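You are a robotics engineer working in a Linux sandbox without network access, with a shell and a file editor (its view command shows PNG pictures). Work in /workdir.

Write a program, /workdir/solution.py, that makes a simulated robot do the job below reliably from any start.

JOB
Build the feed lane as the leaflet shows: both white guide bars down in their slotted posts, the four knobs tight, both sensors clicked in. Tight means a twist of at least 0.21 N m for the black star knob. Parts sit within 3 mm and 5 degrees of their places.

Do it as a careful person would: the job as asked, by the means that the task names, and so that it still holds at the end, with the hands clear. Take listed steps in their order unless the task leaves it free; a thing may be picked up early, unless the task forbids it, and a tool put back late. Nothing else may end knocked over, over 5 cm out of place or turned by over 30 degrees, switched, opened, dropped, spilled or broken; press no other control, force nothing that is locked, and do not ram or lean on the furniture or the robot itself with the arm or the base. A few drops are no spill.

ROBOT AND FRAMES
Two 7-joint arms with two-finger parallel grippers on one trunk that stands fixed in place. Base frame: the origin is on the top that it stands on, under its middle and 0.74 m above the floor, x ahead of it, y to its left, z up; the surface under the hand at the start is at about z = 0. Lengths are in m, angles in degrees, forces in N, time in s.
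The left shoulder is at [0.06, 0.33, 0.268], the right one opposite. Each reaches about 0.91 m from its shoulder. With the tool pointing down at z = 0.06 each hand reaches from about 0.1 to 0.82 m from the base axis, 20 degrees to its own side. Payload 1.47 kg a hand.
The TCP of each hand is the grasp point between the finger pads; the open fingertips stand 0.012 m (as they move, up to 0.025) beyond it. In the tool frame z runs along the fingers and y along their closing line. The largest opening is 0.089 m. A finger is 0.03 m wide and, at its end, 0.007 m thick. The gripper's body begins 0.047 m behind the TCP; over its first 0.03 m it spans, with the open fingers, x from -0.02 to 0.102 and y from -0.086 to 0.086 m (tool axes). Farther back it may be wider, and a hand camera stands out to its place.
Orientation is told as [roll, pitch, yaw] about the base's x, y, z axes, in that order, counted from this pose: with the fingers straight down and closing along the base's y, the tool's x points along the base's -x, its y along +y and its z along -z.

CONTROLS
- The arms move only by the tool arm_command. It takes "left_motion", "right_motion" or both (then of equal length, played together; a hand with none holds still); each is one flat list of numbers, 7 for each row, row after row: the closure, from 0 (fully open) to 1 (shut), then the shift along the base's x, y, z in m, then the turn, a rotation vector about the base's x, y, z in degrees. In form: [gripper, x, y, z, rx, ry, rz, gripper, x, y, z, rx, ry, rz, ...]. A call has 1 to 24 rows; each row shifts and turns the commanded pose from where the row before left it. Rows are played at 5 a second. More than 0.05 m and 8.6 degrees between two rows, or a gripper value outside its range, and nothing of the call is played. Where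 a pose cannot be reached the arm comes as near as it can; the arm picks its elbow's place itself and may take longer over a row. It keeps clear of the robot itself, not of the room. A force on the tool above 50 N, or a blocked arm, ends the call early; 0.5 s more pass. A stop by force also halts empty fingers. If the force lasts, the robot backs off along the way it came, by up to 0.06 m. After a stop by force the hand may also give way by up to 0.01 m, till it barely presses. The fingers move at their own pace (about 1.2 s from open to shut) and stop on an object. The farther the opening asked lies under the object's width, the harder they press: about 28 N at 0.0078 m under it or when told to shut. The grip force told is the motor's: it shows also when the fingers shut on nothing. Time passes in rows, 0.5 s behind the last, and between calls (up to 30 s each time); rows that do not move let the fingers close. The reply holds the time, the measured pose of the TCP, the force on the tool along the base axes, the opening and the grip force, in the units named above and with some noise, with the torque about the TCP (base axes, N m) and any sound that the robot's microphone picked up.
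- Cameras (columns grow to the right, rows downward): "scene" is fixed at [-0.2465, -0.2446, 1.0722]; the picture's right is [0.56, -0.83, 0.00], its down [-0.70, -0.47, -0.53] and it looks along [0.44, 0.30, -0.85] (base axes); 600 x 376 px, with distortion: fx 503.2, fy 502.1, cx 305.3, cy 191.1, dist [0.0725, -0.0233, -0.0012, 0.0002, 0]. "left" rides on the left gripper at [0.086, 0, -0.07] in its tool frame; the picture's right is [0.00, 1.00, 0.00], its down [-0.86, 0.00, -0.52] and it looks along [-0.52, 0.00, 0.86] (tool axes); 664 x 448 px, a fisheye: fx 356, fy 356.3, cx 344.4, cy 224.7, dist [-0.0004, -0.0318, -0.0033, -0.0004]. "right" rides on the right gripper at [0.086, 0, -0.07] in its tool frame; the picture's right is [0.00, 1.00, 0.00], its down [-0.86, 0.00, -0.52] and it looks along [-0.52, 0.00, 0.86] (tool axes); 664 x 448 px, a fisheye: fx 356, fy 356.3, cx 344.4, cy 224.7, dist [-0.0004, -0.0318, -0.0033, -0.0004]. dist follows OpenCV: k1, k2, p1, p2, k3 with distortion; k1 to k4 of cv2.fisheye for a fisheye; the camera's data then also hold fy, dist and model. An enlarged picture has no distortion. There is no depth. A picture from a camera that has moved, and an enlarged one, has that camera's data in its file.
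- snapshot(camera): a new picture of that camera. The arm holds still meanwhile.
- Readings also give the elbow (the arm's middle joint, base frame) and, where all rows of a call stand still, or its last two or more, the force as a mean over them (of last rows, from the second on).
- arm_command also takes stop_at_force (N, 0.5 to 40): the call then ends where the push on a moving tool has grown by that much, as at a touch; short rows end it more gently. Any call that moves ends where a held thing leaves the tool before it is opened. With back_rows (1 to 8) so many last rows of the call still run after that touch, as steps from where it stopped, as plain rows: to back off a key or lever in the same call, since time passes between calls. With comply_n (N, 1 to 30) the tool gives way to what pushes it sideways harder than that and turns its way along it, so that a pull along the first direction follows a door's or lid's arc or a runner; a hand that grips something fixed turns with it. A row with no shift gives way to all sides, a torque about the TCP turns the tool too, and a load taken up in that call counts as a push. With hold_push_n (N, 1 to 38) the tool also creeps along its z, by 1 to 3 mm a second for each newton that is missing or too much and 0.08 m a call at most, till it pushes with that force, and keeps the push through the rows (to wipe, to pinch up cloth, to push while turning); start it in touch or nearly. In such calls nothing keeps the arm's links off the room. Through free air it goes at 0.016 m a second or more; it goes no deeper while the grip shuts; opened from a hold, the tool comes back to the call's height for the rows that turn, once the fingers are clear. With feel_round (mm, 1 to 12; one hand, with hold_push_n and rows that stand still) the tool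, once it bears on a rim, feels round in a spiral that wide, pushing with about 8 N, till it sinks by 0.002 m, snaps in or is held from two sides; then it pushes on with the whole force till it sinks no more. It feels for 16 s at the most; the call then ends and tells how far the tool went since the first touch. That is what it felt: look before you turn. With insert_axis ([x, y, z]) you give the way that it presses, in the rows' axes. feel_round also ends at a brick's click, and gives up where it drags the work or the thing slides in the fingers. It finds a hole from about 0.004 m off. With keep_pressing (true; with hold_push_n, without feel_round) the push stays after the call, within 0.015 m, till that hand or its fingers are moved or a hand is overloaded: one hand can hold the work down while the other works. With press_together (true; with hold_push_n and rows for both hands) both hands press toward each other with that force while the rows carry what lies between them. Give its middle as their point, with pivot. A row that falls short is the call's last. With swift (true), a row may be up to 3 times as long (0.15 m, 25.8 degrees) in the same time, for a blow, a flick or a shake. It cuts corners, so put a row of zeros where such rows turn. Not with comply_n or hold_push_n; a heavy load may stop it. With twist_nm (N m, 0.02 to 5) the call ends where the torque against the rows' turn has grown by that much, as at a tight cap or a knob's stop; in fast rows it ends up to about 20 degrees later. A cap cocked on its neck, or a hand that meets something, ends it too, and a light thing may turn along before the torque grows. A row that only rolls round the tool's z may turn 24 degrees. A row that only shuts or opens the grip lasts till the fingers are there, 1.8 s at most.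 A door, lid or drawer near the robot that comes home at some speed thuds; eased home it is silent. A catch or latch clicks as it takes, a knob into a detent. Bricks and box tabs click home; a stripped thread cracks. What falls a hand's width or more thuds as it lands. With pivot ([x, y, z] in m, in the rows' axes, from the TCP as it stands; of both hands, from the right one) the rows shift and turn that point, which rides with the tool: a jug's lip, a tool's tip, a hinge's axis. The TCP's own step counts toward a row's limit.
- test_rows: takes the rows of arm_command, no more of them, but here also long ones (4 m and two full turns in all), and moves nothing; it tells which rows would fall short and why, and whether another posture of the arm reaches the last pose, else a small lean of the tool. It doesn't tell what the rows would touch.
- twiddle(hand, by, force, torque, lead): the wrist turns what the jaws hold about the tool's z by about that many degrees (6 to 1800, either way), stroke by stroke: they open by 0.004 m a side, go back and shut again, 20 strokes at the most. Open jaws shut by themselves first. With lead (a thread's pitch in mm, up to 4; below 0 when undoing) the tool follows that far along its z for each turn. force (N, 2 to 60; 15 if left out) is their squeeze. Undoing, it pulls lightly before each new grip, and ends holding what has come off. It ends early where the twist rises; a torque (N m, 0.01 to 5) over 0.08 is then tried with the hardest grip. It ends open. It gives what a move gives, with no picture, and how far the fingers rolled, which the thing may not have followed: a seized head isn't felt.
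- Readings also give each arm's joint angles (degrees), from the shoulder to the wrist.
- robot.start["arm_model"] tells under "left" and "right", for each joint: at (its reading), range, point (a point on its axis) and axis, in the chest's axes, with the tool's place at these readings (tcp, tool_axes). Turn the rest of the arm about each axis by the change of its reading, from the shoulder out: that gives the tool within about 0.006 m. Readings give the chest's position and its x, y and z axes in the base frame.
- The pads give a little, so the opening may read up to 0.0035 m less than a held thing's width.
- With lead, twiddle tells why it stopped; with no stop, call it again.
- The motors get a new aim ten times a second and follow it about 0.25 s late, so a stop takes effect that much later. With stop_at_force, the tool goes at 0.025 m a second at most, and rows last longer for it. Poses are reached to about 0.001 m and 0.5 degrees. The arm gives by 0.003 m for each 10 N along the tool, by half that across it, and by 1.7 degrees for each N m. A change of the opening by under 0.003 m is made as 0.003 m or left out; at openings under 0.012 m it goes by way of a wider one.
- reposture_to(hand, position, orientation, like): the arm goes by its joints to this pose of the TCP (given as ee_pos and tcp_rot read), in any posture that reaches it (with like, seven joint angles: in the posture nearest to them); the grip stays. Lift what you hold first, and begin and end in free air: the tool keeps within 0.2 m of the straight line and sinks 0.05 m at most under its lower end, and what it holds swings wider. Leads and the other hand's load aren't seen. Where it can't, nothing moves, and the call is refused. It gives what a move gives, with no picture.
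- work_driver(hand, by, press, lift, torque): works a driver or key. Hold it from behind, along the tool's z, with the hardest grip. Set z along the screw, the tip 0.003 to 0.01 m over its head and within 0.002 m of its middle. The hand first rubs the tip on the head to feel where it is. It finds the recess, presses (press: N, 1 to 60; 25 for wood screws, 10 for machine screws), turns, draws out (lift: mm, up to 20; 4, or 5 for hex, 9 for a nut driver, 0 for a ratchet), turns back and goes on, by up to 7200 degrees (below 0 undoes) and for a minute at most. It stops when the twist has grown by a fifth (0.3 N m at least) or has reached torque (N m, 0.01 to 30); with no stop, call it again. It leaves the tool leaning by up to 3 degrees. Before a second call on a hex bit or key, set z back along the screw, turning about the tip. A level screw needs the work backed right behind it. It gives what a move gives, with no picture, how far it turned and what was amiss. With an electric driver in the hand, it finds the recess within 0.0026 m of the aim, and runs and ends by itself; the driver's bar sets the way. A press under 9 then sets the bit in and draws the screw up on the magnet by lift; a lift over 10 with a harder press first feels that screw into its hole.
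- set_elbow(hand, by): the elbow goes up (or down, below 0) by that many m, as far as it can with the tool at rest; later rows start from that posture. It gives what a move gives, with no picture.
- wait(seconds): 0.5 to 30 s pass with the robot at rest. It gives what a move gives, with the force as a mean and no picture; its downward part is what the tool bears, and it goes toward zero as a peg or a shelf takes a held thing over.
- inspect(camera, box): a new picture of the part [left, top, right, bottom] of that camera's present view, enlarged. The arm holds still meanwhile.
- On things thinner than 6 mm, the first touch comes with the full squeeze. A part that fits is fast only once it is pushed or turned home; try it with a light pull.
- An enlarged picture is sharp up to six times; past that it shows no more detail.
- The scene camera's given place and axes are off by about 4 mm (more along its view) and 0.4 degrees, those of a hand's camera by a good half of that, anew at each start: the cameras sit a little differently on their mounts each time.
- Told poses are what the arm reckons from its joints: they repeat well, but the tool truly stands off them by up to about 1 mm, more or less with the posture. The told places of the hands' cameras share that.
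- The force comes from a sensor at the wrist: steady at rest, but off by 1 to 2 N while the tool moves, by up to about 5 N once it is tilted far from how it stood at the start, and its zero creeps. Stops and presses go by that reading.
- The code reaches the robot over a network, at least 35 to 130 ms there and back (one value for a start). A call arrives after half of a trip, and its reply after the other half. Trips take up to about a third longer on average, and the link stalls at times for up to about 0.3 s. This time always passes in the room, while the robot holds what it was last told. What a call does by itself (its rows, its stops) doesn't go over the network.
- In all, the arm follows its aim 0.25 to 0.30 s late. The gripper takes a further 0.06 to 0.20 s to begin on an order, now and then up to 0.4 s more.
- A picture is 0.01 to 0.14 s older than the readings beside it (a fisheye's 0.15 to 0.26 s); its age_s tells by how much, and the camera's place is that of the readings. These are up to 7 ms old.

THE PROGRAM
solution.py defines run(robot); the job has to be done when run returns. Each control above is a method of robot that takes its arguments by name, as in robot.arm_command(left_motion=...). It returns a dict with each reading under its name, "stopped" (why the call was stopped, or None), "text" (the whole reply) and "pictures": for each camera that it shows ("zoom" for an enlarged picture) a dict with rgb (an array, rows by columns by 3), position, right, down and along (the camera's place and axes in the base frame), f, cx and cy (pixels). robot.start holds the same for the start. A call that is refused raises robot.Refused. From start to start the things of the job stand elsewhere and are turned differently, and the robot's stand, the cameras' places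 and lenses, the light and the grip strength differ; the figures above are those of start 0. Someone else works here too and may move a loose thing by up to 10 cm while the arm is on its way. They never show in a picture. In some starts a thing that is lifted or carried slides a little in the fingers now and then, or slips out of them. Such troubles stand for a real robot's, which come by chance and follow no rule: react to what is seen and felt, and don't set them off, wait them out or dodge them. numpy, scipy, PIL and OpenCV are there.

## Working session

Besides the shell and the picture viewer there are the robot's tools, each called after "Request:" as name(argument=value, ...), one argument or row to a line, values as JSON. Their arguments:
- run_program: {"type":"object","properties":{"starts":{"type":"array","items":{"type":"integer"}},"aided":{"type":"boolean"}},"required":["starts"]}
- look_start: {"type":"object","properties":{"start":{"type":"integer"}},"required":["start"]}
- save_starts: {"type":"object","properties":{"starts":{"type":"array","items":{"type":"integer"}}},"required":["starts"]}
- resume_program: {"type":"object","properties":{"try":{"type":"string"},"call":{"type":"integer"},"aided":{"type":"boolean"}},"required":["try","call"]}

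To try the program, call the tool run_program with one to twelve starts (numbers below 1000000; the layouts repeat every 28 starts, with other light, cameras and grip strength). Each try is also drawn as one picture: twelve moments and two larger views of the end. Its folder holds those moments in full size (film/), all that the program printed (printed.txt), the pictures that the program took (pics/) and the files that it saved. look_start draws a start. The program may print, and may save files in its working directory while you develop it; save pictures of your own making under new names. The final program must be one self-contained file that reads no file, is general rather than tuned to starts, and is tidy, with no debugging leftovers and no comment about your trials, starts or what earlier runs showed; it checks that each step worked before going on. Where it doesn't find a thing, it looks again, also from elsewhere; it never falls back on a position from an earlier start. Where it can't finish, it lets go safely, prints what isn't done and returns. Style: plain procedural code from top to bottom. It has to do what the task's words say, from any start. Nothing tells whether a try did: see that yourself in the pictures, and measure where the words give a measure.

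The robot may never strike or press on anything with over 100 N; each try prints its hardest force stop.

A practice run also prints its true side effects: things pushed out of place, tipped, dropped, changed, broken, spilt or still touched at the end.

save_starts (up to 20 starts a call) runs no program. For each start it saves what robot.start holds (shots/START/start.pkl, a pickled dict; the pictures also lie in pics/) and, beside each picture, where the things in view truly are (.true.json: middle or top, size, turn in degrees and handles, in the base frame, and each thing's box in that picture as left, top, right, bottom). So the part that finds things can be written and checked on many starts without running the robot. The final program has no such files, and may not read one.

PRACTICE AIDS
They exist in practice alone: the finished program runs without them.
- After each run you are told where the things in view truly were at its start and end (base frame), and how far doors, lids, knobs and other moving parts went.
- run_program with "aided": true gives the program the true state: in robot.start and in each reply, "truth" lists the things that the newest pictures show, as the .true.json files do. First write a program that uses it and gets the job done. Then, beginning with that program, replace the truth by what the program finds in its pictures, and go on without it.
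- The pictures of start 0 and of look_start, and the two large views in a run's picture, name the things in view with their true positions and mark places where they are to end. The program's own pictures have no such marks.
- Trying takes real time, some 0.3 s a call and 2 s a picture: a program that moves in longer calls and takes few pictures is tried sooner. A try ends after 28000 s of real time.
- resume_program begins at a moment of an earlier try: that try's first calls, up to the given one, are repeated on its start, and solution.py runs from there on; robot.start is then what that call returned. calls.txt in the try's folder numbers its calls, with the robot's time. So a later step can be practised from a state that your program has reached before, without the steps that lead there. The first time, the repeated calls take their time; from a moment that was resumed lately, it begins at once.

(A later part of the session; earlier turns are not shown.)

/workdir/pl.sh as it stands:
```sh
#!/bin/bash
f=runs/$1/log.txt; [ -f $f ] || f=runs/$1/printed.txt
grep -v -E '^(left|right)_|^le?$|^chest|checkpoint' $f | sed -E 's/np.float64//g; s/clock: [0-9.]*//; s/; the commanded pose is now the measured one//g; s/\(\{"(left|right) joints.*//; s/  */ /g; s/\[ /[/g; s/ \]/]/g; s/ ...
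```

Request:
run_program(
  starts=[1,2,4,5,6,7,11,12,13,28,31,37],
  aided=true,
)

```text
start 1: the program ran to its end; ended at 1971 s after 956 calls; force stops 0; side effects: none; picture: runs/018_start1/film.png
truly, at the start (base frame, m): green slide strip middle [0.4, -0.147, 0.008], turned -96.0 degrees; white guide bar middle [0.369, 0.126, 0.05], turned 8.0 degrees; blue bridge middle [0.387, 0.205, 0.006], turned 83.0 degrees; green slide strip middle [0.478, -0.057, 0.008], turned -97.0 degrees; white guide bar middle [0.426, -0.392, 0.05], turned 0.0 degrees; blue bridge middle [0.513, -0.476, 0.006], turned 121.0 degrees; slotted post middle [0.124, 0.228, 0.052], turned -6.0 degrees; slotted post middle [0.486, 0.337, 0.052], turned 127.0 degrees; slotted post middle [0.029, -0.448, 0.052], turned -156.0 degrees; slotted post middle [0.296, -0.507, 0.052], turned -23.0 degrees; red stop block middle [0.436, 0.276, 0.028], turned -83.0 degrees; orange sensor middle [0.276, -0.591, 0.013], turned 108.0 degrees; orange sensor middle [0.47, -0.308, 0.032], turned 87.0 degrees; black star knob middle [0.096, -0.032, 0.012], turned -161.0 degrees; black star knob middle [0.194, 0.207, 0.012], turned -68.0 degrees; black star knob middle [0.174, -0.461, 0.012], turned 167.0 degrees
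truly, at the end (base frame, m): green slide strip middle [0.265, -0.15, 0.019], turned -90.0 degrees; white guide bar middle [0.337, -0.15, 0.066], turned 90.0 degrees; blue bridge middle [0.285, 0.016, 0.122], turned 90.0 degrees; green slide strip middle [0.305, -0.151, 0.019], turned -90.0 degrees; white guide bar middle [0.232, -0.148, 0.066], turned -90.0 degrees; blue bridge middle [0.285, -0.316, 0.122], turned 90.0 degrees; slotted post middle [0.233, 0.009, 0.063], turned 90.0 degrees; slotted post middle [0.337, 0.009, 0.063], turned 90.0 degrees; slotted post middle [0.337, -0.309, 0.063], turned -89.0 degrees; slotted post middle [0.233, -0.309, 0.063], turned -90.0 degrees; red stop block middle [0.286, -0.315, 0.039], turned -90.0 degrees; orange sensor middle [0.285, 0.016, 0.131], turned 173.0 degrees; orange sensor middle [0.285, -0.316, 0.131], turned 72.0 degrees; black star knob middle [0.233, 0.016, 0.14], turned -100.0 degrees; black star knob middle [0.337, 0.016, 0.14], turned -84.0 degrees; black star knob middle [0.337, -0.316, 0.14], turned 147.0 degrees
15 said; 956 calls; 625:Trouble: stopped in row 5 (left hand): the held thing left the too | 799:Trouble: the sensor did not click. | 812:Trouble: the sensor did not click. | 827:Trouble: the sensor did not click. | 840:Trouble: the sensor did not click. | 853:Trouble: the sensor did not click. | 866:Trouble: the senso ['956:Not fitted: 1 of 2 sensors.']

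start 2: the program ran to its end; ended at 2240 s after 882 calls; force stops 0; side effects: none; picture: runs/018_start2/film.png
truly, at the start (base frame, m): green slide strip middle [0.35, -0.145, 0.008], turned -87.0 degrees; white guide bar middle [0.26, 0.027, 0.05], turned -6.0 degrees; blue bridge middle [0.422, 0.233, 0.006], turned 102.0 degrees; green slide strip middle [0.402, -0.138, 0.008], turned -92.0 degrees; white guide bar middle [0.313, -0.456, 0.05], turned 0.0 degrees; blue bridge middle [0.373, -0.551, 0.006], turned 87.0 degrees; slotted post middle [0.28, 0.141, 0.052], turned 166.0 degrees; slotted post middle [0.513, 0.091, 0.052], turned -76.0 degrees; slotted post middle [0.132, -0.527, 0.052], turned 18.0 degrees; slotted post middle [0.496, -0.543, 0.052], turned 41.0 degrees; red stop block middle [0.148, 0.118, 0.028], turned -128.0 degrees; orange sensor middle [0.276, -0.415, 0.013], turned 174.0 degrees; orange sensor middle [0.358, -0.634, 0.013], turned 95.0 degrees; black star knob middle [0.343, 0.317, 0.012], turned -142.0 degrees; black star knob middle [0.44, 0.109, 0.012], turned 149.0 degrees; black star knob middle [0.216, -0.571, 0.012], turned 23.0 degrees
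truly, at the end (base frame, m): green slide strip middle [0.215, -0.2, 0.019], turned -90.0 degrees; white guide bar middle [0.288, -0.202, 0.066], turned -90.0 degrees; blue bridge middle [0.235, -0.035, 0.122], turned 90.0 degrees; green slide strip middle [0.256, -0.2, 0.019], turned 90.0 degrees; white guide bar middle [0.183, -0.198, 0.066], turned 90.0 degrees; blue bridge middle [0.236, -0.366, 0.122], turned 90.0 degrees; slotted post middle [0.287, -0.041, 0.063], turned 91.0 degrees; slotted post middle [0.183, -0.04, 0.063], turned 90.0 degrees; slotted post middle [0.287, -0.36, 0.063], turned -90.0 degrees; slotted post middle [0.183, -0.359, 0.063], turned -91.0 degrees; red stop block middle [0.236, -0.365, 0.039], turned -90.0 degrees; orange sensor middle [0.235, -0.035, 0.131], turned -8.0 degrees; orange sensor middle [0.236, -0.366, 0.131], turned -96.0 degrees; black star knob middle [0.287, -0.034, 0.14], turned -171.0 degrees; black star knob middle [0.183, -0.034, 0.14], turned 122.0 degrees; black star knob middle [0.287, -0.366, 0.14], turned -2.0 degrees
15 said; 882 calls; 468:Trouble: the arm cannot make the planned move. | 481:Trouble: the knob does not sit right. | 497:Trouble: the arm did not take the planned posture. | 509:Trouble: the arm did not take the planned posture. | 521:Trouble: the knob is not tight yet (the arm has no room for the st | 534:Trouble: the ['882:The feed lane is built.']

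start 4: the program ran to its end; ended at 1871 s after 883 calls; force stops 0; side effects: none; picture: runs/018_start4/film.png
truly, at the start (base frame, m): green slide strip middle [0.41, -0.189, 0.008], turned -90.0 degrees; white guide bar middle [0.438, 0.009, 0.05], turned -2.0 degrees; blue bridge middle [0.141, -0.014, 0.006], turned -25.0 degrees; green slide strip middle [0.452, -0.18, 0.008], turned -89.0 degrees; white guide bar middle [0.252, -0.48, 0.05], turned 2.0 degrees; blue bridge middle [0.373, -0.614, 0.006], turned -43.0 degrees; slotted post middle [0.137, 0.217, 0.052], turned -90.0 degrees; slotted post middle [0.511, 0.215, 0.052], turned -36.0 degrees; slotted post middle [0.082, -0.559, 0.052], turned -174.0 degrees; slotted post middle [0.245, -0.624, 0.052], turned -140.0 degrees; red stop block middle [0.537, 0.151, 0.028], turned 111.0 degrees; orange sensor middle [0.564, -0.687, 0.013], turned -27.0 degrees; orange sensor middle [0.56, -0.544, 0.013], turned -47.0 degrees; black star knob middle [0.376, 0.071, 0.012], turned 115.0 degrees; black star knob middle [0.379, 0.202, 0.012], turned -121.0 degrees; black star knob middle [0.223, -0.706, 0.012], turned 2.0 degrees
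truly, at the end (base frame, m): green slide strip middle [0.266, -0.249, 0.019], turned -90.0 degrees; white guide bar middle [0.337, -0.251, 0.066], turned -90.0 degrees; blue bridge middle [0.285, -0.083, 0.122], turned -90.0 degrees; green slide strip middle [0.306, -0.25, 0.019], turned -90.0 degrees; white guide bar middle [0.233, -0.252, 0.066], turned 90.0 degrees; blue bridge middle [0.286, -0.416, 0.122], turned -90.0 degrees; slotted post middle [0.337, -0.091, 0.063], turned 92.0 degrees; slotted post middle [0.233, -0.091, 0.063], turned 90.0 degrees; slotted post middle [0.337, -0.409, 0.063], turned -90.0 degrees; slotted post middle [0.233, -0.41, 0.063], turned -90.0 degrees; red stop block middle [0.286, -0.414, 0.039], turned 90.0 degrees; orange sensor middle [0.285, -0.083, 0.131], turned 168.0 degrees; orange sensor middle [0.286, -0.416, 0.131], turned -29.0 degrees; black star knob middle [0.233, -0.084, 0.14], turned 97.0 degrees; black star knob middle [0.337, -0.084, 0.14], turned -145.0 degrees; black star knob middle [0.337, -0.416, 0.14], turned -28.0 degrees
14 said; 883 calls; 694:Trouble: stopped in row 6 (right hand): the held thing left the to | 743:Trouble: the sensor did not click. | 756:Trouble: the sensor did not click. | 769:Trouble: the sensor did not click. | 782:Trouble: the sensor did not click. | 795:Trouble: the sensor did not click. | 808:Trouble: the senso ['883:Not fitted: 1 of 2 sensors.']

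start 5: the program ran to its end; ended at 2112 s after 710 calls; force stops 0; side effects: none; picture: runs/018_start5/film.png
truly, at the start (base frame, m): green slide strip middle [0.412, -0.151, 0.008], turned -92.0 degrees; white guide bar middle [0.38, 0.104, 0.05], turned 0.0 degrees; blue bridge middle [0.282, 0.361, 0.006], turned 116.0 degrees; green slide strip middle [0.467, -0.138, 0.008], turned -83.0 degrees; white guide bar middle [0.376, -0.411, 0.05], turned -1.0 degrees; blue bridge middle [0.377, -0.548, 0.006], turned 39.0 degrees; slotted post middle [0.247, 0.182, 0.052], turned -25.0 degrees; slotted post middle [0.419, 0.035, 0.052], turned -176.0 degrees; slotted post middle [0.005, -0.22, 0.052], turned -36.0 degrees; slotted post middle [0.449, -0.689, 0.052], turned -112.0 degrees; red stop block middle [0.121, -0.113, 0.028], turned -106.0 degrees; orange sensor middle [0.227, -0.479, 0.013], turned -66.0 degrees; orange sensor middle [0.38, -0.306, 0.027], turned 46.0 degrees; black star knob middle [0.391, 0.221, 0.012], turned 109.0 degrees; black star knob middle [0.468, 0.257, 0.012], turned -96.0 degrees; black star knob middle [0.155, -0.223, 0.012], turned -147.0 degrees
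truly, at the end (base frame, m): green slide strip middle [0.306, -0.15, 0.019], turned -90.0 degrees; white guide bar middle [0.232, -0.151, 0.066], turned 90.0 degrees; blue bridge middle [0.285, 0.017, 0.122], turned 90.0 degrees; green slide strip middle [0.266, -0.15, 0.019], turned -90.0 degrees; white guide bar middle [0.338, -0.149, 0.066], turned -90.0 degrees; blue bridge middle [0.286, -0.316, 0.122], turned 90.0 degrees; slotted post middle [0.233, 0.009, 0.063], turned 90.0 degrees; slotted post middle [0.337, 0.009, 0.063], turned 90.0 degrees; slotted post middle [0.233, -0.309, 0.063], turned -89.0 degrees; slotted post middle [0.337, -0.309, 0.063], turned -91.0 degrees; red stop block middle [0.286, -0.315, 0.039], turned -90.0 degrees; orange sensor middle [0.286, -0.316, 0.131], turned 91.0 degrees; orange sensor middle [0.285, 0.017, 0.131], turned 1.0 degrees; black star knob middle [0.337, 0.016, 0.14], turned 80.0 degrees; black star knob middle [0.233, 0.016, 0.14], turned -120.0 degrees; black star knob middle [0.233, -0.316, 0.14], turned 166.0 degrees
3 said; 710 calls; 220:Trouble: the arm did not take the planned posture. | 480:Trouble: the fingers met something on the way to the knob. ['710:The feed lane is built.']

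start 6: the program ran to its end; ended at 424 s after 290 calls; force stops 0; side effects: none; picture: runs/018_start6/film.png
truly, at the start (base frame, m): green slide strip middle [0.385, -0.24, 0.008], turned -91.0 degrees; white guide bar middle [0.372, 0.022, 0.05], turned 3.0 degrees; blue bridge middle [0.355, 0.107, 0.006], turned 103.0 degrees; green slide strip middle [0.458, -0.245, 0.008], turned -81.0 degrees; white guide bar middle [0.402, -0.521, 0.05], turned -2.0 degrees; blue bridge middle [0.138, -0.483, 0.006], turned -11.0 degrees; slotted post middle [0.53, 0.132, 0.052], turned -47.0 degrees; slotted post middle [0.38, 0.2, 0.052], turned 18.0 degrees; slotted post middle [0.423, -0.74, 0.052], turned -133.0 degrees; slotted post middle [0.503, -0.603, 0.052], turned 105.0 degrees; red stop block middle [0.461, -0.06, 0.028], turned 48.0 degrees; orange sensor middle [0.335, -0.589, 0.013], turned 133.0 degrees; orange sensor middle [0.295, -0.68, 0.013], turned -157.0 degrees; black star knob middle [0.083, 0.07, 0.012], turned 116.0 degrees; black star knob middle [0.421, 0.266, 0.012], turned 54.0 degrees; black star knob middle [0.09, -0.669, 0.012], turned 177.0 degrees
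truly, at the end (base frame, m): green slide strip middle [0.385, -0.24, 0.008], turned -91.0 degrees; white guide bar middle [0.372, 0.022, 0.05], turned 3.0 degrees; blue bridge middle [0.355, 0.107, 0.006], turned 103.0 degrees; green slide strip middle [0.305, -0.25, 0.019], turned -90.0 degrees; white guide bar middle [0.402, -0.521, 0.05], turned -2.0 degrees; blue bridge middle [0.138, -0.483, 0.006], turned -11.0 degrees; slotted post middle [0.53, 0.132, 0.052], turned -47.0 degrees; slotted post middle [0.38, 0.2, 0.052], turned 18.0 degrees; slotted post middle [0.423, -0.74, 0.052], turned -133.0 degrees; slotted post middle [0.503, -0.603, 0.052], turned 105.0 degrees; red stop block middle [0.461, -0.06, 0.028], turned 48.0 degrees; orange sensor middle [0.335, -0.589, 0.013], turned 133.0 degrees; orange sensor middle [0.295, -0.68, 0.013], turned -157.0 degrees; black star knob middle [0.083, 0.07, 0.012], turned 116.0 degrees; black star knob middle [0.421, 0.266, 0.012], turned 54.0 degrees; black star knob middle [0.09, -0.669, 0.012], turned 177.0 degrees
2 said; 290 calls; 286:Stopped: not every strip could be fitted. ['290:Not fitted: 1 of 2 strips, 1 of 1 blocks, 4 of 4 posts, 2 of 2 bars, 2 of 2 bridges, 4 of 4 knobs, 2 of 2 sensors.']

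start 7: the program ran to its end; ended at 1806 s after 783 calls; force stops 0; side effects: none; picture: runs/018_start7/film.png
truly, at the start (base frame, m): green slide strip middle [0.394, -0.225, 0.008], turned -91.0 degrees; white guide bar middle [0.329, -0.026, 0.05], turned -8.0 degrees; blue bridge middle [0.438, 0.109, 0.006], turned -99.0 degrees; green slide strip middle [0.469, -0.256, 0.008], turned -89.0 degrees; white guide bar middle [0.366, -0.537, 0.05], turned -1.0 degrees; blue bridge middle [0.421, -0.642, 0.006], turned 91.0 degrees; slotted post middle [0.143, 0.089, 0.052], turned -34.0 degrees; slotted post middle [0.247, 0.235, 0.052], turned -4.0 degrees; slotted post middle [0.271, -0.647, 0.052], turned -96.0 degrees; slotted post middle [0.566, -0.625, 0.052], turned 173.0 degrees; red stop block middle [0.269, 0.053, 0.028], turned -18.0 degrees; orange sensor middle [0.041, -0.443, 0.013], turned 113.0 degrees; orange sensor middle [0.188, -0.405, 0.013], turned -147.0 degrees; black star knob middle [0.233, 0.166, 0.012], turned 36.0 degrees; black star knob middle [0.487, 0.188, 0.012], turned 61.0 degrees; black star knob middle [0.437, -0.723, 0.012], turned -104.0 degrees
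truly, at the end (base frame, m): green slide strip middle [0.265, -0.25, 0.019], turned -90.0 degrees; white guide bar middle [0.233, -0.248, 0.066], turned -90.0 degrees; blue bridge middle [0.286, -0.084, 0.122], turned -90.0 degrees; green slide strip middle [0.305, -0.25, 0.019], turned -90.0 degrees; white guide bar middle [0.337, -0.25, 0.066], turned -90.0 degrees; blue bridge middle [0.286, -0.416, 0.122], turned 90.0 degrees; slotted post middle [0.337, -0.091, 0.063], turned 90.0 degrees; slotted post middle [0.233, -0.09, 0.063], turned 90.0 degrees; slotted post middle [0.337, -0.409, 0.063], turned -90.0 degrees; slotted post middle [0.233, -0.41, 0.063], turned -90.0 degrees; red stop block middle [0.285, -0.415, 0.039], turned -90.0 degrees; orange sensor middle [0.286, -0.416, 0.131], turned -78.0 degrees; orange sensor middle [0.286, -0.084, 0.131], turned -159.0 degrees; black star knob middle [0.337, -0.084, 0.14], turned -6.0 degrees; black star knob middle [0.233, -0.084, 0.14], turned 34.0 degrees; black star knob middle [0.337, -0.416, 0.14], turned -131.0 degrees
1 said; 783 calls;  ['783:The feed lane is built.']

start 11: the program ran to its end; ended at 1648 s after 697 calls; force stops 0; side effects: none; picture: runs/018_start11/film.png
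truly, at the start (base frame, m): green slide strip middle [0.398, -0.132, 0.008], turned -95.0 degrees; white guide bar middle [0.259, 0.091, 0.05], turned 12.0 degrees; blue bridge middle [0.43, 0.334, 0.006], turned 4.0 degrees; green slide strip middle [0.47, -0.156, 0.008], turned -80.0 degrees; white guide bar middle [0.308, -0.392, 0.05], turned 1.0 degrees; blue bridge middle [0.431, -0.652, 0.006], turned -96.0 degrees; slotted post middle [0.065, 0.175, 0.052], turned -15.0 degrees; slotted post middle [0.331, 0.18, 0.052], turned 75.0 degrees; slotted post middle [0.101, -0.509, 0.052], turned 44.0 degrees; slotted post middle [0.186, -0.511, 0.052], turned -67.0 degrees; red stop block middle [0.543, 0.11, 0.028], turned 175.0 degrees; orange sensor middle [0.269, -0.464, 0.013], turned -28.0 degrees; orange sensor middle [0.467, -0.317, 0.032], turned 96.0 degrees; black star knob middle [0.351, 0.366, 0.012], turned -150.0 degrees; black star knob middle [0.485, 0.185, 0.012], turned -5.0 degrees; black star knob middle [0.555, -0.452, 0.012], turned 113.0 degrees
truly, at the end (base frame, m): green slide strip middle [0.305, -0.15, 0.019], turned -90.0 degrees; white guide bar middle [0.338, -0.148, 0.066], turned 90.0 degrees; blue bridge middle [0.285, 0.016, 0.122], turned 90.0 degrees; green slide strip middle [0.265, -0.149, 0.019], turned -90.0 degrees; white guide bar middle [0.234, -0.15, 0.066], turned -90.0 degrees; blue bridge middle [0.286, -0.316, 0.122], turned -90.0 degrees; slotted post middle [0.234, 0.009, 0.063], turned 90.0 degrees; slotted post middle [0.337, 0.01, 0.063], turned 90.0 degrees; slotted post middle [0.337, -0.308, 0.063], turned -90.0 degrees; slotted post middle [0.233, -0.309, 0.063], turned -91.0 degrees; red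 stop block middle [0.286, -0.315, 0.039], turned 90.0 degrees; orange sensor middle [0.286, -0.316, 0.131], turned 100.0 degrees; orange sensor middle [0.285, 0.016, 0.131], turned 98.0 degrees; black star knob middle [0.337, 0.016, 0.14], turned 77.0 degrees; black star knob middle [0.233, 0.016, 0.14], turned -26.0 degrees; black star knob middle [0.337, -0.316, 0.14], turned 86.0 degrees
4 said; 697 calls; 117:Trouble: stopped in row 4 (right hand): the held thing left the to | 564:Trouble: stopped (left hand): the held thing left the tool; the co | 612:Trouble: there is no room round the sensor. ['697:The feed lane is built.']

start 12: the program ran to its end; ended at 525 s after 310 calls; force stops 2, the hardest at 50 N; side effects: none; picture: runs/018_start12/film.png
truly, at the start (base frame, m): green slide strip middle [0.39, 0.018, 0.008], turned -91.0 degrees; white guide bar middle [0.33, 0.258, 0.05], turned -16.0 degrees; blue bridge middle [0.574, 0.303, 0.006], turned -4.0 degrees; green slide strip middle [0.451, -0.054, 0.008], turned -82.0 degrees; white guide bar middle [0.421, -0.311, 0.05], turned -6.0 degrees; blue bridge middle [0.433, -0.377, 0.006], turned -89.0 degrees; slotted post middle [0.082, 0.104, 0.052], turned -166.0 degrees; slotted post middle [0.038, 0.202, 0.052], turned -50.0 degrees; slotted post middle [0.141, -0.089, 0.052], turned -35.0 degrees; slotted post middle [0.055, -0.151, 0.052], turned 135.0 degrees; red stop block middle [0.155, 0.015, 0.028], turned -95.0 degrees; orange sensor middle [0.414, -0.552, 0.013], turned -47.0 degrees; orange sensor middle [0.276, -0.435, 0.013], turned 175.0 degrees; black star knob middle [0.415, 0.361, 0.012], turned -29.0 degrees; black star knob middle [0.294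, 0.35, 0.012], turned 50.0 degrees; black star knob middle [0.184, -0.249, 0.012], turned -94.0 degrees
truly, at the end (base frame, m): green slide strip middle [0.383, 0.017, 0.008], turned -92.0 degrees; white guide bar middle [0.33, 0.258, 0.05], turned -16.0 degrees; blue bridge middle [0.574, 0.303, 0.006], turned -4.0 degrees; green slide strip middle [0.265, -0.05, 0.019], turned -90.0 degrees; white guide bar middle [0.421, -0.311, 0.05], turned -6.0 degrees; blue bridge middle [0.433, -0.377, 0.006], turned -89.0 degrees; slotted post middle [0.082, 0.104, 0.052], turned -166.0 degrees; slotted post middle [0.038, 0.202, 0.052], turned -50.0 degrees; slotted post middle [0.141, -0.089, 0.052], turned -35.0 degrees; slotted post middle [0.055, -0.151, 0.052], turned 135.0 degrees; red stop block middle [0.155, 0.015, 0.028], turned -95.0 degrees; orange sensor middle [0.414, -0.552, 0.013], turned -47.0 degrees; orange sensor middle [0.276, -0.435, 0.013], turned 175.0 degrees; black star knob middle [0.415, 0.361, 0.012], turned -29.0 degrees; black star knob middle [0.294, 0.35, 0.012], turned 50.0 degrees; black star knob middle [0.184, -0.249, 0.012], turned -94.0 degrees
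2 said; 310 calls; 306:Stopped: not every strip could be fitted. ['310:Not fitted: 1 of 2 strips, 1 of 1 blocks, 4 of 4 posts, 2 of 2 bars, 2 of 2 bridges, 4 of 4 knobs, 2 of 2 sensors.']

start 13: the program ran to its end; ended at 1940 s after 763 calls; force stops 0; side effects: none; picture: runs/018_start13/film.png
truly, at the start (base frame, m): green slide strip middle [0.395, -0.112, 0.008], turned -96.0 degrees; white guide bar middle [0.314, 0.081, 0.05], turned -4.0 degrees; blue bridge middle [0.077, 0.129, 0.006], turned 128.0 degrees; green slide strip middle [0.457, -0.159, 0.008], turned 87.0 degrees; white guide bar middle [0.28, -0.395, 0.05], turned 3.0 degrees; blue bridge middle [0.438, -0.555, 0.006], turned 7.0 degrees; slotted post middle [0.276, 0.276, 0.052], turned 118.0 degrees; slotted post middle [0.172, -0.015, 0.052], turned 12.0 degrees; slotted post middle [0.246, -0.481, 0.052], turned 53.0 degrees; slotted post middle [0.169, -0.149, 0.052], turned -104.0 degrees; red stop block middle [0.537, 0.151, 0.028], turned 119.0 degrees; orange sensor middle [0.17, -0.319, 0.013], turned 136.0 degrees; orange sensor middle [0.369, -0.554, 0.013], turned 82.0 degrees; black star knob middle [0.479, 0.23, 0.012], turned 33.0 degrees; black star knob middle [0.218, 0.197, 0.012], turned 107.0 degrees; black star knob middle [0.349, -0.452, 0.012], turned 44.0 degrees
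truly, at the end (base frame, m): green slide strip middle [0.305, -0.15, 0.019], turned -90.0 degrees; white guide bar middle [0.338, -0.15, 0.066], turned -90.0 degrees; blue bridge middle [0.286, 0.016, 0.122], turned 90.0 degrees; green slide strip middle [0.264, -0.15, 0.019], turned 90.0 degrees; white guide bar middle [0.234, -0.152, 0.066], turned 90.0 degrees; blue bridge middle [0.286, -0.316, 0.122], turned -90.0 degrees; slotted post middle [0.337, 0.009, 0.063], turned 91.0 degrees; slotted post middle [0.233, 0.009, 0.063], turned 90.0 degrees; slotted post middle [0.233, -0.31, 0.063], turned -90.0 degrees; slotted post middle [0.337, -0.309, 0.063], turned -90.0 degrees; red stop block middle [0.285, -0.315, 0.039], turned 90.0 degrees; orange sensor middle [0.17, -0.319, 0.013], turned 136.0 degrees; orange sensor middle [0.286, -0.316, 0.131], turned -83.0 degrees; black star knob middle [0.337, 0.016, 0.14], turned 9.0 degrees; black star knob middle [0.233, 0.016, 0.14], turned 76.0 degrees; black star knob middle [0.337, -0.316, 0.14], turned 17.0 degrees
24 said; 763 calls; 189:Trouble: the arm did not take the planned posture. | 203:Trouble: the arm did not take the planned posture. | 218:Trouble: the arm did not take the planned posture. | 231:Trouble: the arm did not take the planned posture. | 250:Trouble: the arm did not take the planned posture. | 261:Trouble: th ['763:Not fitted: 1 of 2 sensors.']

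start 28: the program ran to its end; ended at 1656 s after 803 calls; force stops 0; side effects: none; picture: runs/018_start28/film.png
truly, at the start (base frame, m): green slide strip middle [0.367, 0.18, 0.008], turned -90.0 degrees; white guide bar middle [0.233, 0.433, 0.05], turned 2.0 degrees; blue bridge middle [0.428, 0.612, 0.006], turned 104.0 degrees; green slide strip middle [0.417, 0.207, 0.008], turned -85.0 degrees; white guide bar middle [0.269, -0.054, 0.05], turned -8.0 degrees; blue bridge middle [0.494, -0.204, 0.006], turned 174.0 degrees; slotted post middle [0.112, 0.492, 0.052], turned -124.0 degrees; slotted post middle [0.395, 0.532, 0.052], turned -27.0 degrees; slotted post middle [0.264, -0.287, 0.052], turned -108.0 degrees; slotted post middle [0.123, 0.104, 0.052], turned -118.0 degrees; red stop block middle [0.293, 0.515, 0.028], turned 156.0 degrees; orange sensor middle [0.098, -0.124, 0.013], turned -19.0 degrees; orange sensor middle [0.37, -0.177, 0.013], turned -68.0 degrees; black star knob middle [0.015, 0.475, 0.012], turned 2.0 degrees; black star knob middle [0.216, 0.593, 0.012], turned -120.0 degrees; black star knob middle [0.093, 0.027, 0.012], turned 155.0 degrees
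truly, at the end (base frame, m): green slide strip middle [0.255, 0.2, 0.019], turned -90.0 degrees; white guide bar middle [0.182, 0.2, 0.066], turned -90.0 degrees; blue bridge middle [0.236, 0.366, 0.122], turned 90.0 degrees; green slide strip middle [0.215, 0.2, 0.019], turned -90.0 degrees; white guide bar middle [0.287, 0.199, 0.066], turned -90.0 degrees; blue bridge middle [0.235, 0.035, 0.122], turned 90.0 degrees; slotted post middle [0.287, 0.359, 0.063], turned 90.0 degrees; slotted post middle [0.183, 0.359, 0.063], turned 88.0 degrees; slotted post middle [0.287, 0.041, 0.063], turned -90.0 degrees; slotted post middle [0.183, 0.041, 0.063], turned -90.0 degrees; red stop block middle [0.235, 0.035, 0.039], turned 90.0 degrees; orange sensor middle [0.098, -0.124, 0.013], turned -19.0 degrees; orange sensor middle [0.37, -0.177, 0.013], turned -68.0 degrees; black star knob middle [0.287, 0.366, 0.14], turned 158.0 degrees; black star knob middle [0.183, 0.366, 0.145], turned -120.0 degrees; black star knob middle [0.093, 0.027, 0.012], turned 155.0 degrees
21 said; 803 calls; 389:Trouble: the fingers did not close on the bridge as expected. | 588:Trouble: the arm cannot make the planned move. | 593:Trouble: the arm cannot make the planned move. | 608:Trouble: the arm did not take the planned posture. | 624:Trouble: the arm did not take the planned posture. | 641:Trouble: ['803:Not fitted: 2 of 4 knobs, 2 of 2 sensors.']

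start 31: the program ran to its end; ended at 1832 s after 802 calls; force stops 0; side effects: none; picture: runs/018_start31/film.png
truly, at the start (base frame, m): green slide strip middle [0.348, 0.19, 0.008], turned -97.0 degrees; white guide bar middle [0.227, 0.42, 0.05], turned -2.0 degrees; blue bridge middle [0.464, 0.499, 0.006], turned -110.0 degrees; green slide strip middle [0.409, 0.279, 0.008], turned -86.0 degrees; white guide bar middle [0.396, -0.052, 0.05], turned 1.0 degrees; blue bridge middle [0.42, -0.119, 0.006], turned -78.0 degrees; slotted post middle [0.077, 0.161, 0.052], turned -78.0 degrees; slotted post middle [0.279, 0.502, 0.052], turned -123.0 degrees; slotted post middle [0.206, -0.142, 0.052], turned 55.0 degrees; slotted post middle [0.078, -0.115, 0.052], turned 96.0 degrees; red stop block middle [0.131, 0.551, 0.028], turned 153.0 degrees; orange sensor middle [0.417, 0.068, 0.013], turned -12.0 degrees; orange sensor middle [0.332, -0.285, 0.013], turned 136.0 degrees; black star knob middle [0.261, 0.563, 0.012], turned 93.0 degrees; black star knob middle [0.212, 0.704, 0.012], turned -167.0 degrees; black star knob middle [0.204, -0.227, 0.012], turned -121.0 degrees
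truly, at the end (base frame, m): green slide strip middle [0.255, 0.2, 0.019], turned 90.0 degrees; white guide bar middle [0.183, 0.201, 0.066], turned -90.0 degrees; blue bridge middle [0.236, 0.366, 0.122], turned 90.0 degrees; green slide strip middle [0.215, 0.2, 0.019], turned -90.0 degrees; white guide bar middle [0.288, 0.198, 0.066], turned 90.0 degrees; blue bridge middle [0.235, 0.034, 0.122], turned -90.0 degrees; slotted post middle [0.287, 0.359, 0.063], turned 91.0 degrees; slotted post middle [0.183, 0.36, 0.063], turned 90.0 degrees; slotted post middle [0.288, 0.041, 0.063], turned -90.0 degrees; slotted post middle [0.183, 0.041, 0.063], turned -89.0 degrees; red stop block middle [0.235, 0.035, 0.039], turned 90.0 degrees; orange sensor middle [0.417, 0.068, 0.013], turned -12.0 degrees; orange sensor middle [0.332, -0.285, 0.013], turned 136.0 degrees; black star knob middle [0.287, 0.366, 0.14], turned 72.0 degrees; black star knob middle [0.183, 0.366, 0.143], turned 139.0 degrees; black star knob middle [0.287, 0.034, 0.14], turned -144.0 degrees
20 said; 802 calls; 308:Trouble: the bar is not where it was seen. | 589:Trouble: the arm cannot make the planned move. | 602:Trouble: the knob does not sit right. | 617:Trouble: the arm did not take the planned posture. | 627:Trouble: the arm did not take the planned posture. | 646:Trouble: the arm did not take the pl ['802:Not fitted: 1 of 4 knobs, 2 of 2 sensors.']

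start 37: the program ran to its end; ended at 2469 s after 1142 calls; force stops 0; side effects: none; picture: runs/018_start37/film.png
truly, at the start (base frame, m): green slide strip middle [0.408, 0.03, 0.008], turned -84.0 degrees; white guide bar middle [0.375, 0.293, 0.05], turned 0.0 degrees; blue bridge middle [0.107, 0.462, 0.006], turned -110.0 degrees; green slide strip middle [0.463, 0.052, 0.008], turned -88.0 degrees; white guide bar middle [0.437, -0.218, 0.05], turned -1.0 degrees; blue bridge middle [0.283, -0.422, 0.006], turned -152.0 degrees; slotted post middle [0.516, 0.537, 0.052], turned 2.0 degrees; slotted post middle [0.283, 0.511, 0.052], turned 2.0 degrees; slotted post middle [0.391, -0.306, 0.052], turned -32.0 degrees; slotted post middle [0.516, -0.36, 0.052], turned -41.0 degrees; red stop block middle [0.161, 0.283, 0.028], turned 160.0 degrees; orange sensor middle [0.05, -0.232, 0.013], turned 166.0 degrees; orange sensor middle [0.281, -0.3, 0.013], turned -130.0 degrees; black star knob middle [0.441, 0.43, 0.012], turned -150.0 degrees; black star knob middle [0.252, 0.35, 0.012], turned 164.0 degrees; black star knob middle [0.052, -0.158, 0.012], turned 123.0 degrees
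truly, at the end (base frame, m): green slide strip middle [0.265, 0.05, 0.019], turned -90.0 degrees; white guide bar middle [0.336, 0.05, 0.066], turned 90.0 degrees; blue bridge middle [0.285, 0.216, 0.122], turned 90.0 degrees; green slide strip middle [0.305, 0.05, 0.019], turned -90.0 degrees; white guide bar middle [0.232, 0.049, 0.066], turned 90.0 degrees; blue bridge middle [0.286, -0.116, 0.122], turned -90.0 degrees; slotted post middle [0.336, 0.209, 0.063], turned 90.0 degrees; slotted post middle [0.233, 0.209, 0.063], turned 88.0 degrees; slotted post middle [0.337, -0.109, 0.063], turned -90.0 degrees; slotted post middle [0.232, -0.109, 0.063], turned -90.0 degrees; red stop block middle [0.286, -0.115, 0.039], turned 90.0 degrees; orange sensor middle [0.286, -0.116, 0.131], turned 150.0 degrees; orange sensor middle [0.285, 0.216, 0.131], turned -78.0 degrees; black star knob middle [0.337, 0.216, 0.14], turned 177.0 degrees; black star knob middle [0.233, 0.216, 0.14], turned 124.0 degrees; black star knob middle [0.337, -0.116, 0.14], turned 93.0 degrees
9 said; 1142 calls; 203:Trouble: the block does not sit right. | 546:Trouble: the bar does not go in. | 913:Trouble: the arm cannot make the planned move. | 918:Trouble: the arm cannot make the planned move. | 923:Trouble: the arm cannot make the planned move. | 928:Trouble: the arm cannot make the planned move. | 1056 ['1142:The feed lane is built.']
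```

```bash
cd /workdir; for s in 1 4; do ./pl.sh 018_start$s | sed -E 's/\{.*//' | grep -B14 -m1 'did not click' | cut -c1-130; done; for s in 6 12; do ./pl.sh 018_start$s | grep -A9 -m1 ' drag ' | cut -c1-150; done;  ./pl.sh 018_start12 | grep -E 'stopped|dragged' | cut -c1-170
```

```text
[783 1770s] pressed 5 [-.04 -3.28 4.45] 
[783 1770s] at [.13 .62 24.79]
[784 1770s] <heard snap >
[784 1784s] pressed 10 
[784 1784s] at [-2.57 -1.78 -1.51]
[789 1788s] base [.504 -.661 -.727] [-.019 .024 .478] .656 [.181 .034 .112]
[789 1788s] seat sensor [-.991 -.001 .79] [.085 -1.054 -.] .469 [.475 .055 .182]
[794 1795s] touch -.159 [.1 -1.6 .2] 
[795 1796s] pressed 28 [-5.98 -9.26 17.62] 
[795 1796s] at [.292 .474 -.259]
[796 1797s] pressed 37 [-11.61 -16.71 35.02] 
[796 1797s] at [.292 .474 -.259]
[799 1798s] base [.13 -.691 -.301] [-0 -.004 .516] .732 [.098 .039 .219]
[799 1798s] seat sensor [-.244 .081 1.431] [.04 .192 .] .594 [.23 .043 .443]
[799 1798s] Trouble: the sensor did not click.
[727 1696s] pressed 5 [.51 -1.07 2.46] 
[727 1696s] at [.04 -.58 25.28]
[728 1696s] <heard snap >
[728 1710s] pressed 10 
[728 1710s] at [1.44 -3.58 -.52]
[733 1713s] base [.849 1.052 -.757] [-.047 -.057 .139] .675 [.224 .29 .182]
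[733 1713s] seat sensor [-.137 -1.283 .933] [.413 .077 .] .558 [.054 .344 .177]
[738 1720s] touch .041 [0 -.4 1.] 
[739 1721s] pressed 28 [-9.56 2.67 18.51] 
[739 1721s] at [.495 -.016 -.059]
[740 1722s] pressed 37 [-18.07 5.84 35.47] 
[740 1722s] at [.495 -.016 -.059]
[743 1723s] base [.541 .572 -.623] [.031 -.025 .144] .686 [.219 .127 .261]
[743 1723s] seat sensor [-.225 -.597 1.381] [-.069 -.076 .] .569 [.044 .236 .462]
[743 1723s] Trouble: the sensor did not click.
[119 168s] drag strip right [.384 -.239 .008] [.018 .03 .] .0 .0
[125 178s] locate strip [-.69 -3.01 -.44] [-.01 .01 .003] .631 [.811 .597] [.457 .182 .75]
[128 186s] pressed 6 [-.2 -3.3 6.1] 
[128 186s] dragged [17.26 30.59 .25] [17.5 30.31 .] [-.2 -3.3 6.1]
[132 190s] new strip [.386 -.24 .008] .907 .752
[132 190s] drag strip right [.386 -.24 .008] [.018 .03 .] .0 .0
[136 195s] locate strip [-.077 -.077 -.463] [-.007 .005 .023] .636 [.808 .605] [.457 .177 .751]
[139 203s] pressed 6 [0 -2.4 3.9] 
[139 203s] dragged [16.81 30.79 .51] [17.5 30.31 .] [0 -2.4 3.9]
[143 207s] new strip [.386 -.24 .008] .901 .745
[104 142s] drag strip right [.39 .016 .008] [.03 -.052 .] .0 .0
[109 148s] locate strip [1.99 -1.17 -.24] [.008 .001 .029] .88 [.877 .878] [.363 .148 .965]
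[112 157s] pressed 6 [-.2 -.5 .3] 
[112 157s] dragged [29.9 -52.44 -14.57] [30 -51.96 .] [-.2 -.5 .3]
[117 163s] new strip [.389 .015 .008] .804 .774
[117 163s] drag strip right [.389 .015 .008] [.03 -.052 .] .0 .0
[122 172s] locate strip [2.63 -.35 -.2] [.003 0 .21] .876 [.849 .885] [.363 .149 .965]
[125 182s] pressed 6 [-.8 1.6 2.8] 
[125 182s] dragged [29.88 -51.26 -15.63] [30 -51.96 .] [-.8 1.6 2.8]
[130 189s] new strip [.389 .015 .008] .82 .79
[112 157s] dragged [29.9 -52.44 -14.57] [30 -51.96 .] [-.2 -.5 .3]
[125 182s] dragged [29.88 -51.26 -15.63] [30 -51.96 .] [-.8 1.6 2.8]
[138 201s] <arm_command stopped: stopped in row 11 (right hand): the force on the tool passed its limit at 50 N (the readings are from after the stop)>
[138 204s] pressed 6 stopped in row 11 (right hand): the force on the tool passed its limit [.2 -1.5 3.7] {'stops so far': '1, the hardest at 50 N', 'opped in row 11 (rig
[138 204s] dragged [14.73 -24.56 -.62] [30 -51.96 .] [.2 -1.5 3.7]
[151 228s] dragged [29.98 -50.36 -15.72] [30 -51.96 .] [-1.9 1.9 4.]
[164 253s] dragged [29.36 -51.41 -15.72] [30 -51.96 .] [-2.5 1 3.2]
[177 273s] <arm_command stopped: stopped in row 11 (right hand): the force on the tool passed its limit at 50 N (the readings are from after the stop)>
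[177 276s] pressed 6 stopped in row 11 (right hand): the force on the tool passed its limit [-.5 -.4 .3] {'stops so far': '2, the hardest at 50 N', 'opped in row 11 (righ
[177 276s] dragged [14.35 -23.71 -1.29] [30 -51.96 .] [-.5 -.4 .3]
[190 298s] dragged [28.67 -49.17 -15.78] [30 -51.96 .] [-4.4 2.9 6.8]
[204 327s] dragged [29.94 -51.03 -15.73] [30 -51.96 .] [-1.9 1.9 4.3]
[217 351s] dragged [30.01 -50.97 -15.99] [30 -51.96 .] [-2.2 2.3 4.1]
[233 378s] dragged [28.45 -49.17 -15.74] [30 -51.96 .] [-4.6 2.9 7.2]
[246 403s] dragged [30.16 -51.62 -15.7] [30 -51.96 .] [-1 1.3 2.6]
[259 429s] dragged [30.2 -51.97 -15.75] [30 -51.96 .] [-.6 1.7 2.7]
[272 455s] dragged [29.57 -51.62 -15.69] [30 -51.96 .] [-2 1.6 3.8]
[285 479s] dragged [29.23 -50.78 -15.75] [30 -51.96 .] [-3.8 .9 5.9]
[300 508s] dragged [29.88 -52.26 -15.61] [30 -51.96 .] [-.3 -.1 1.]
```

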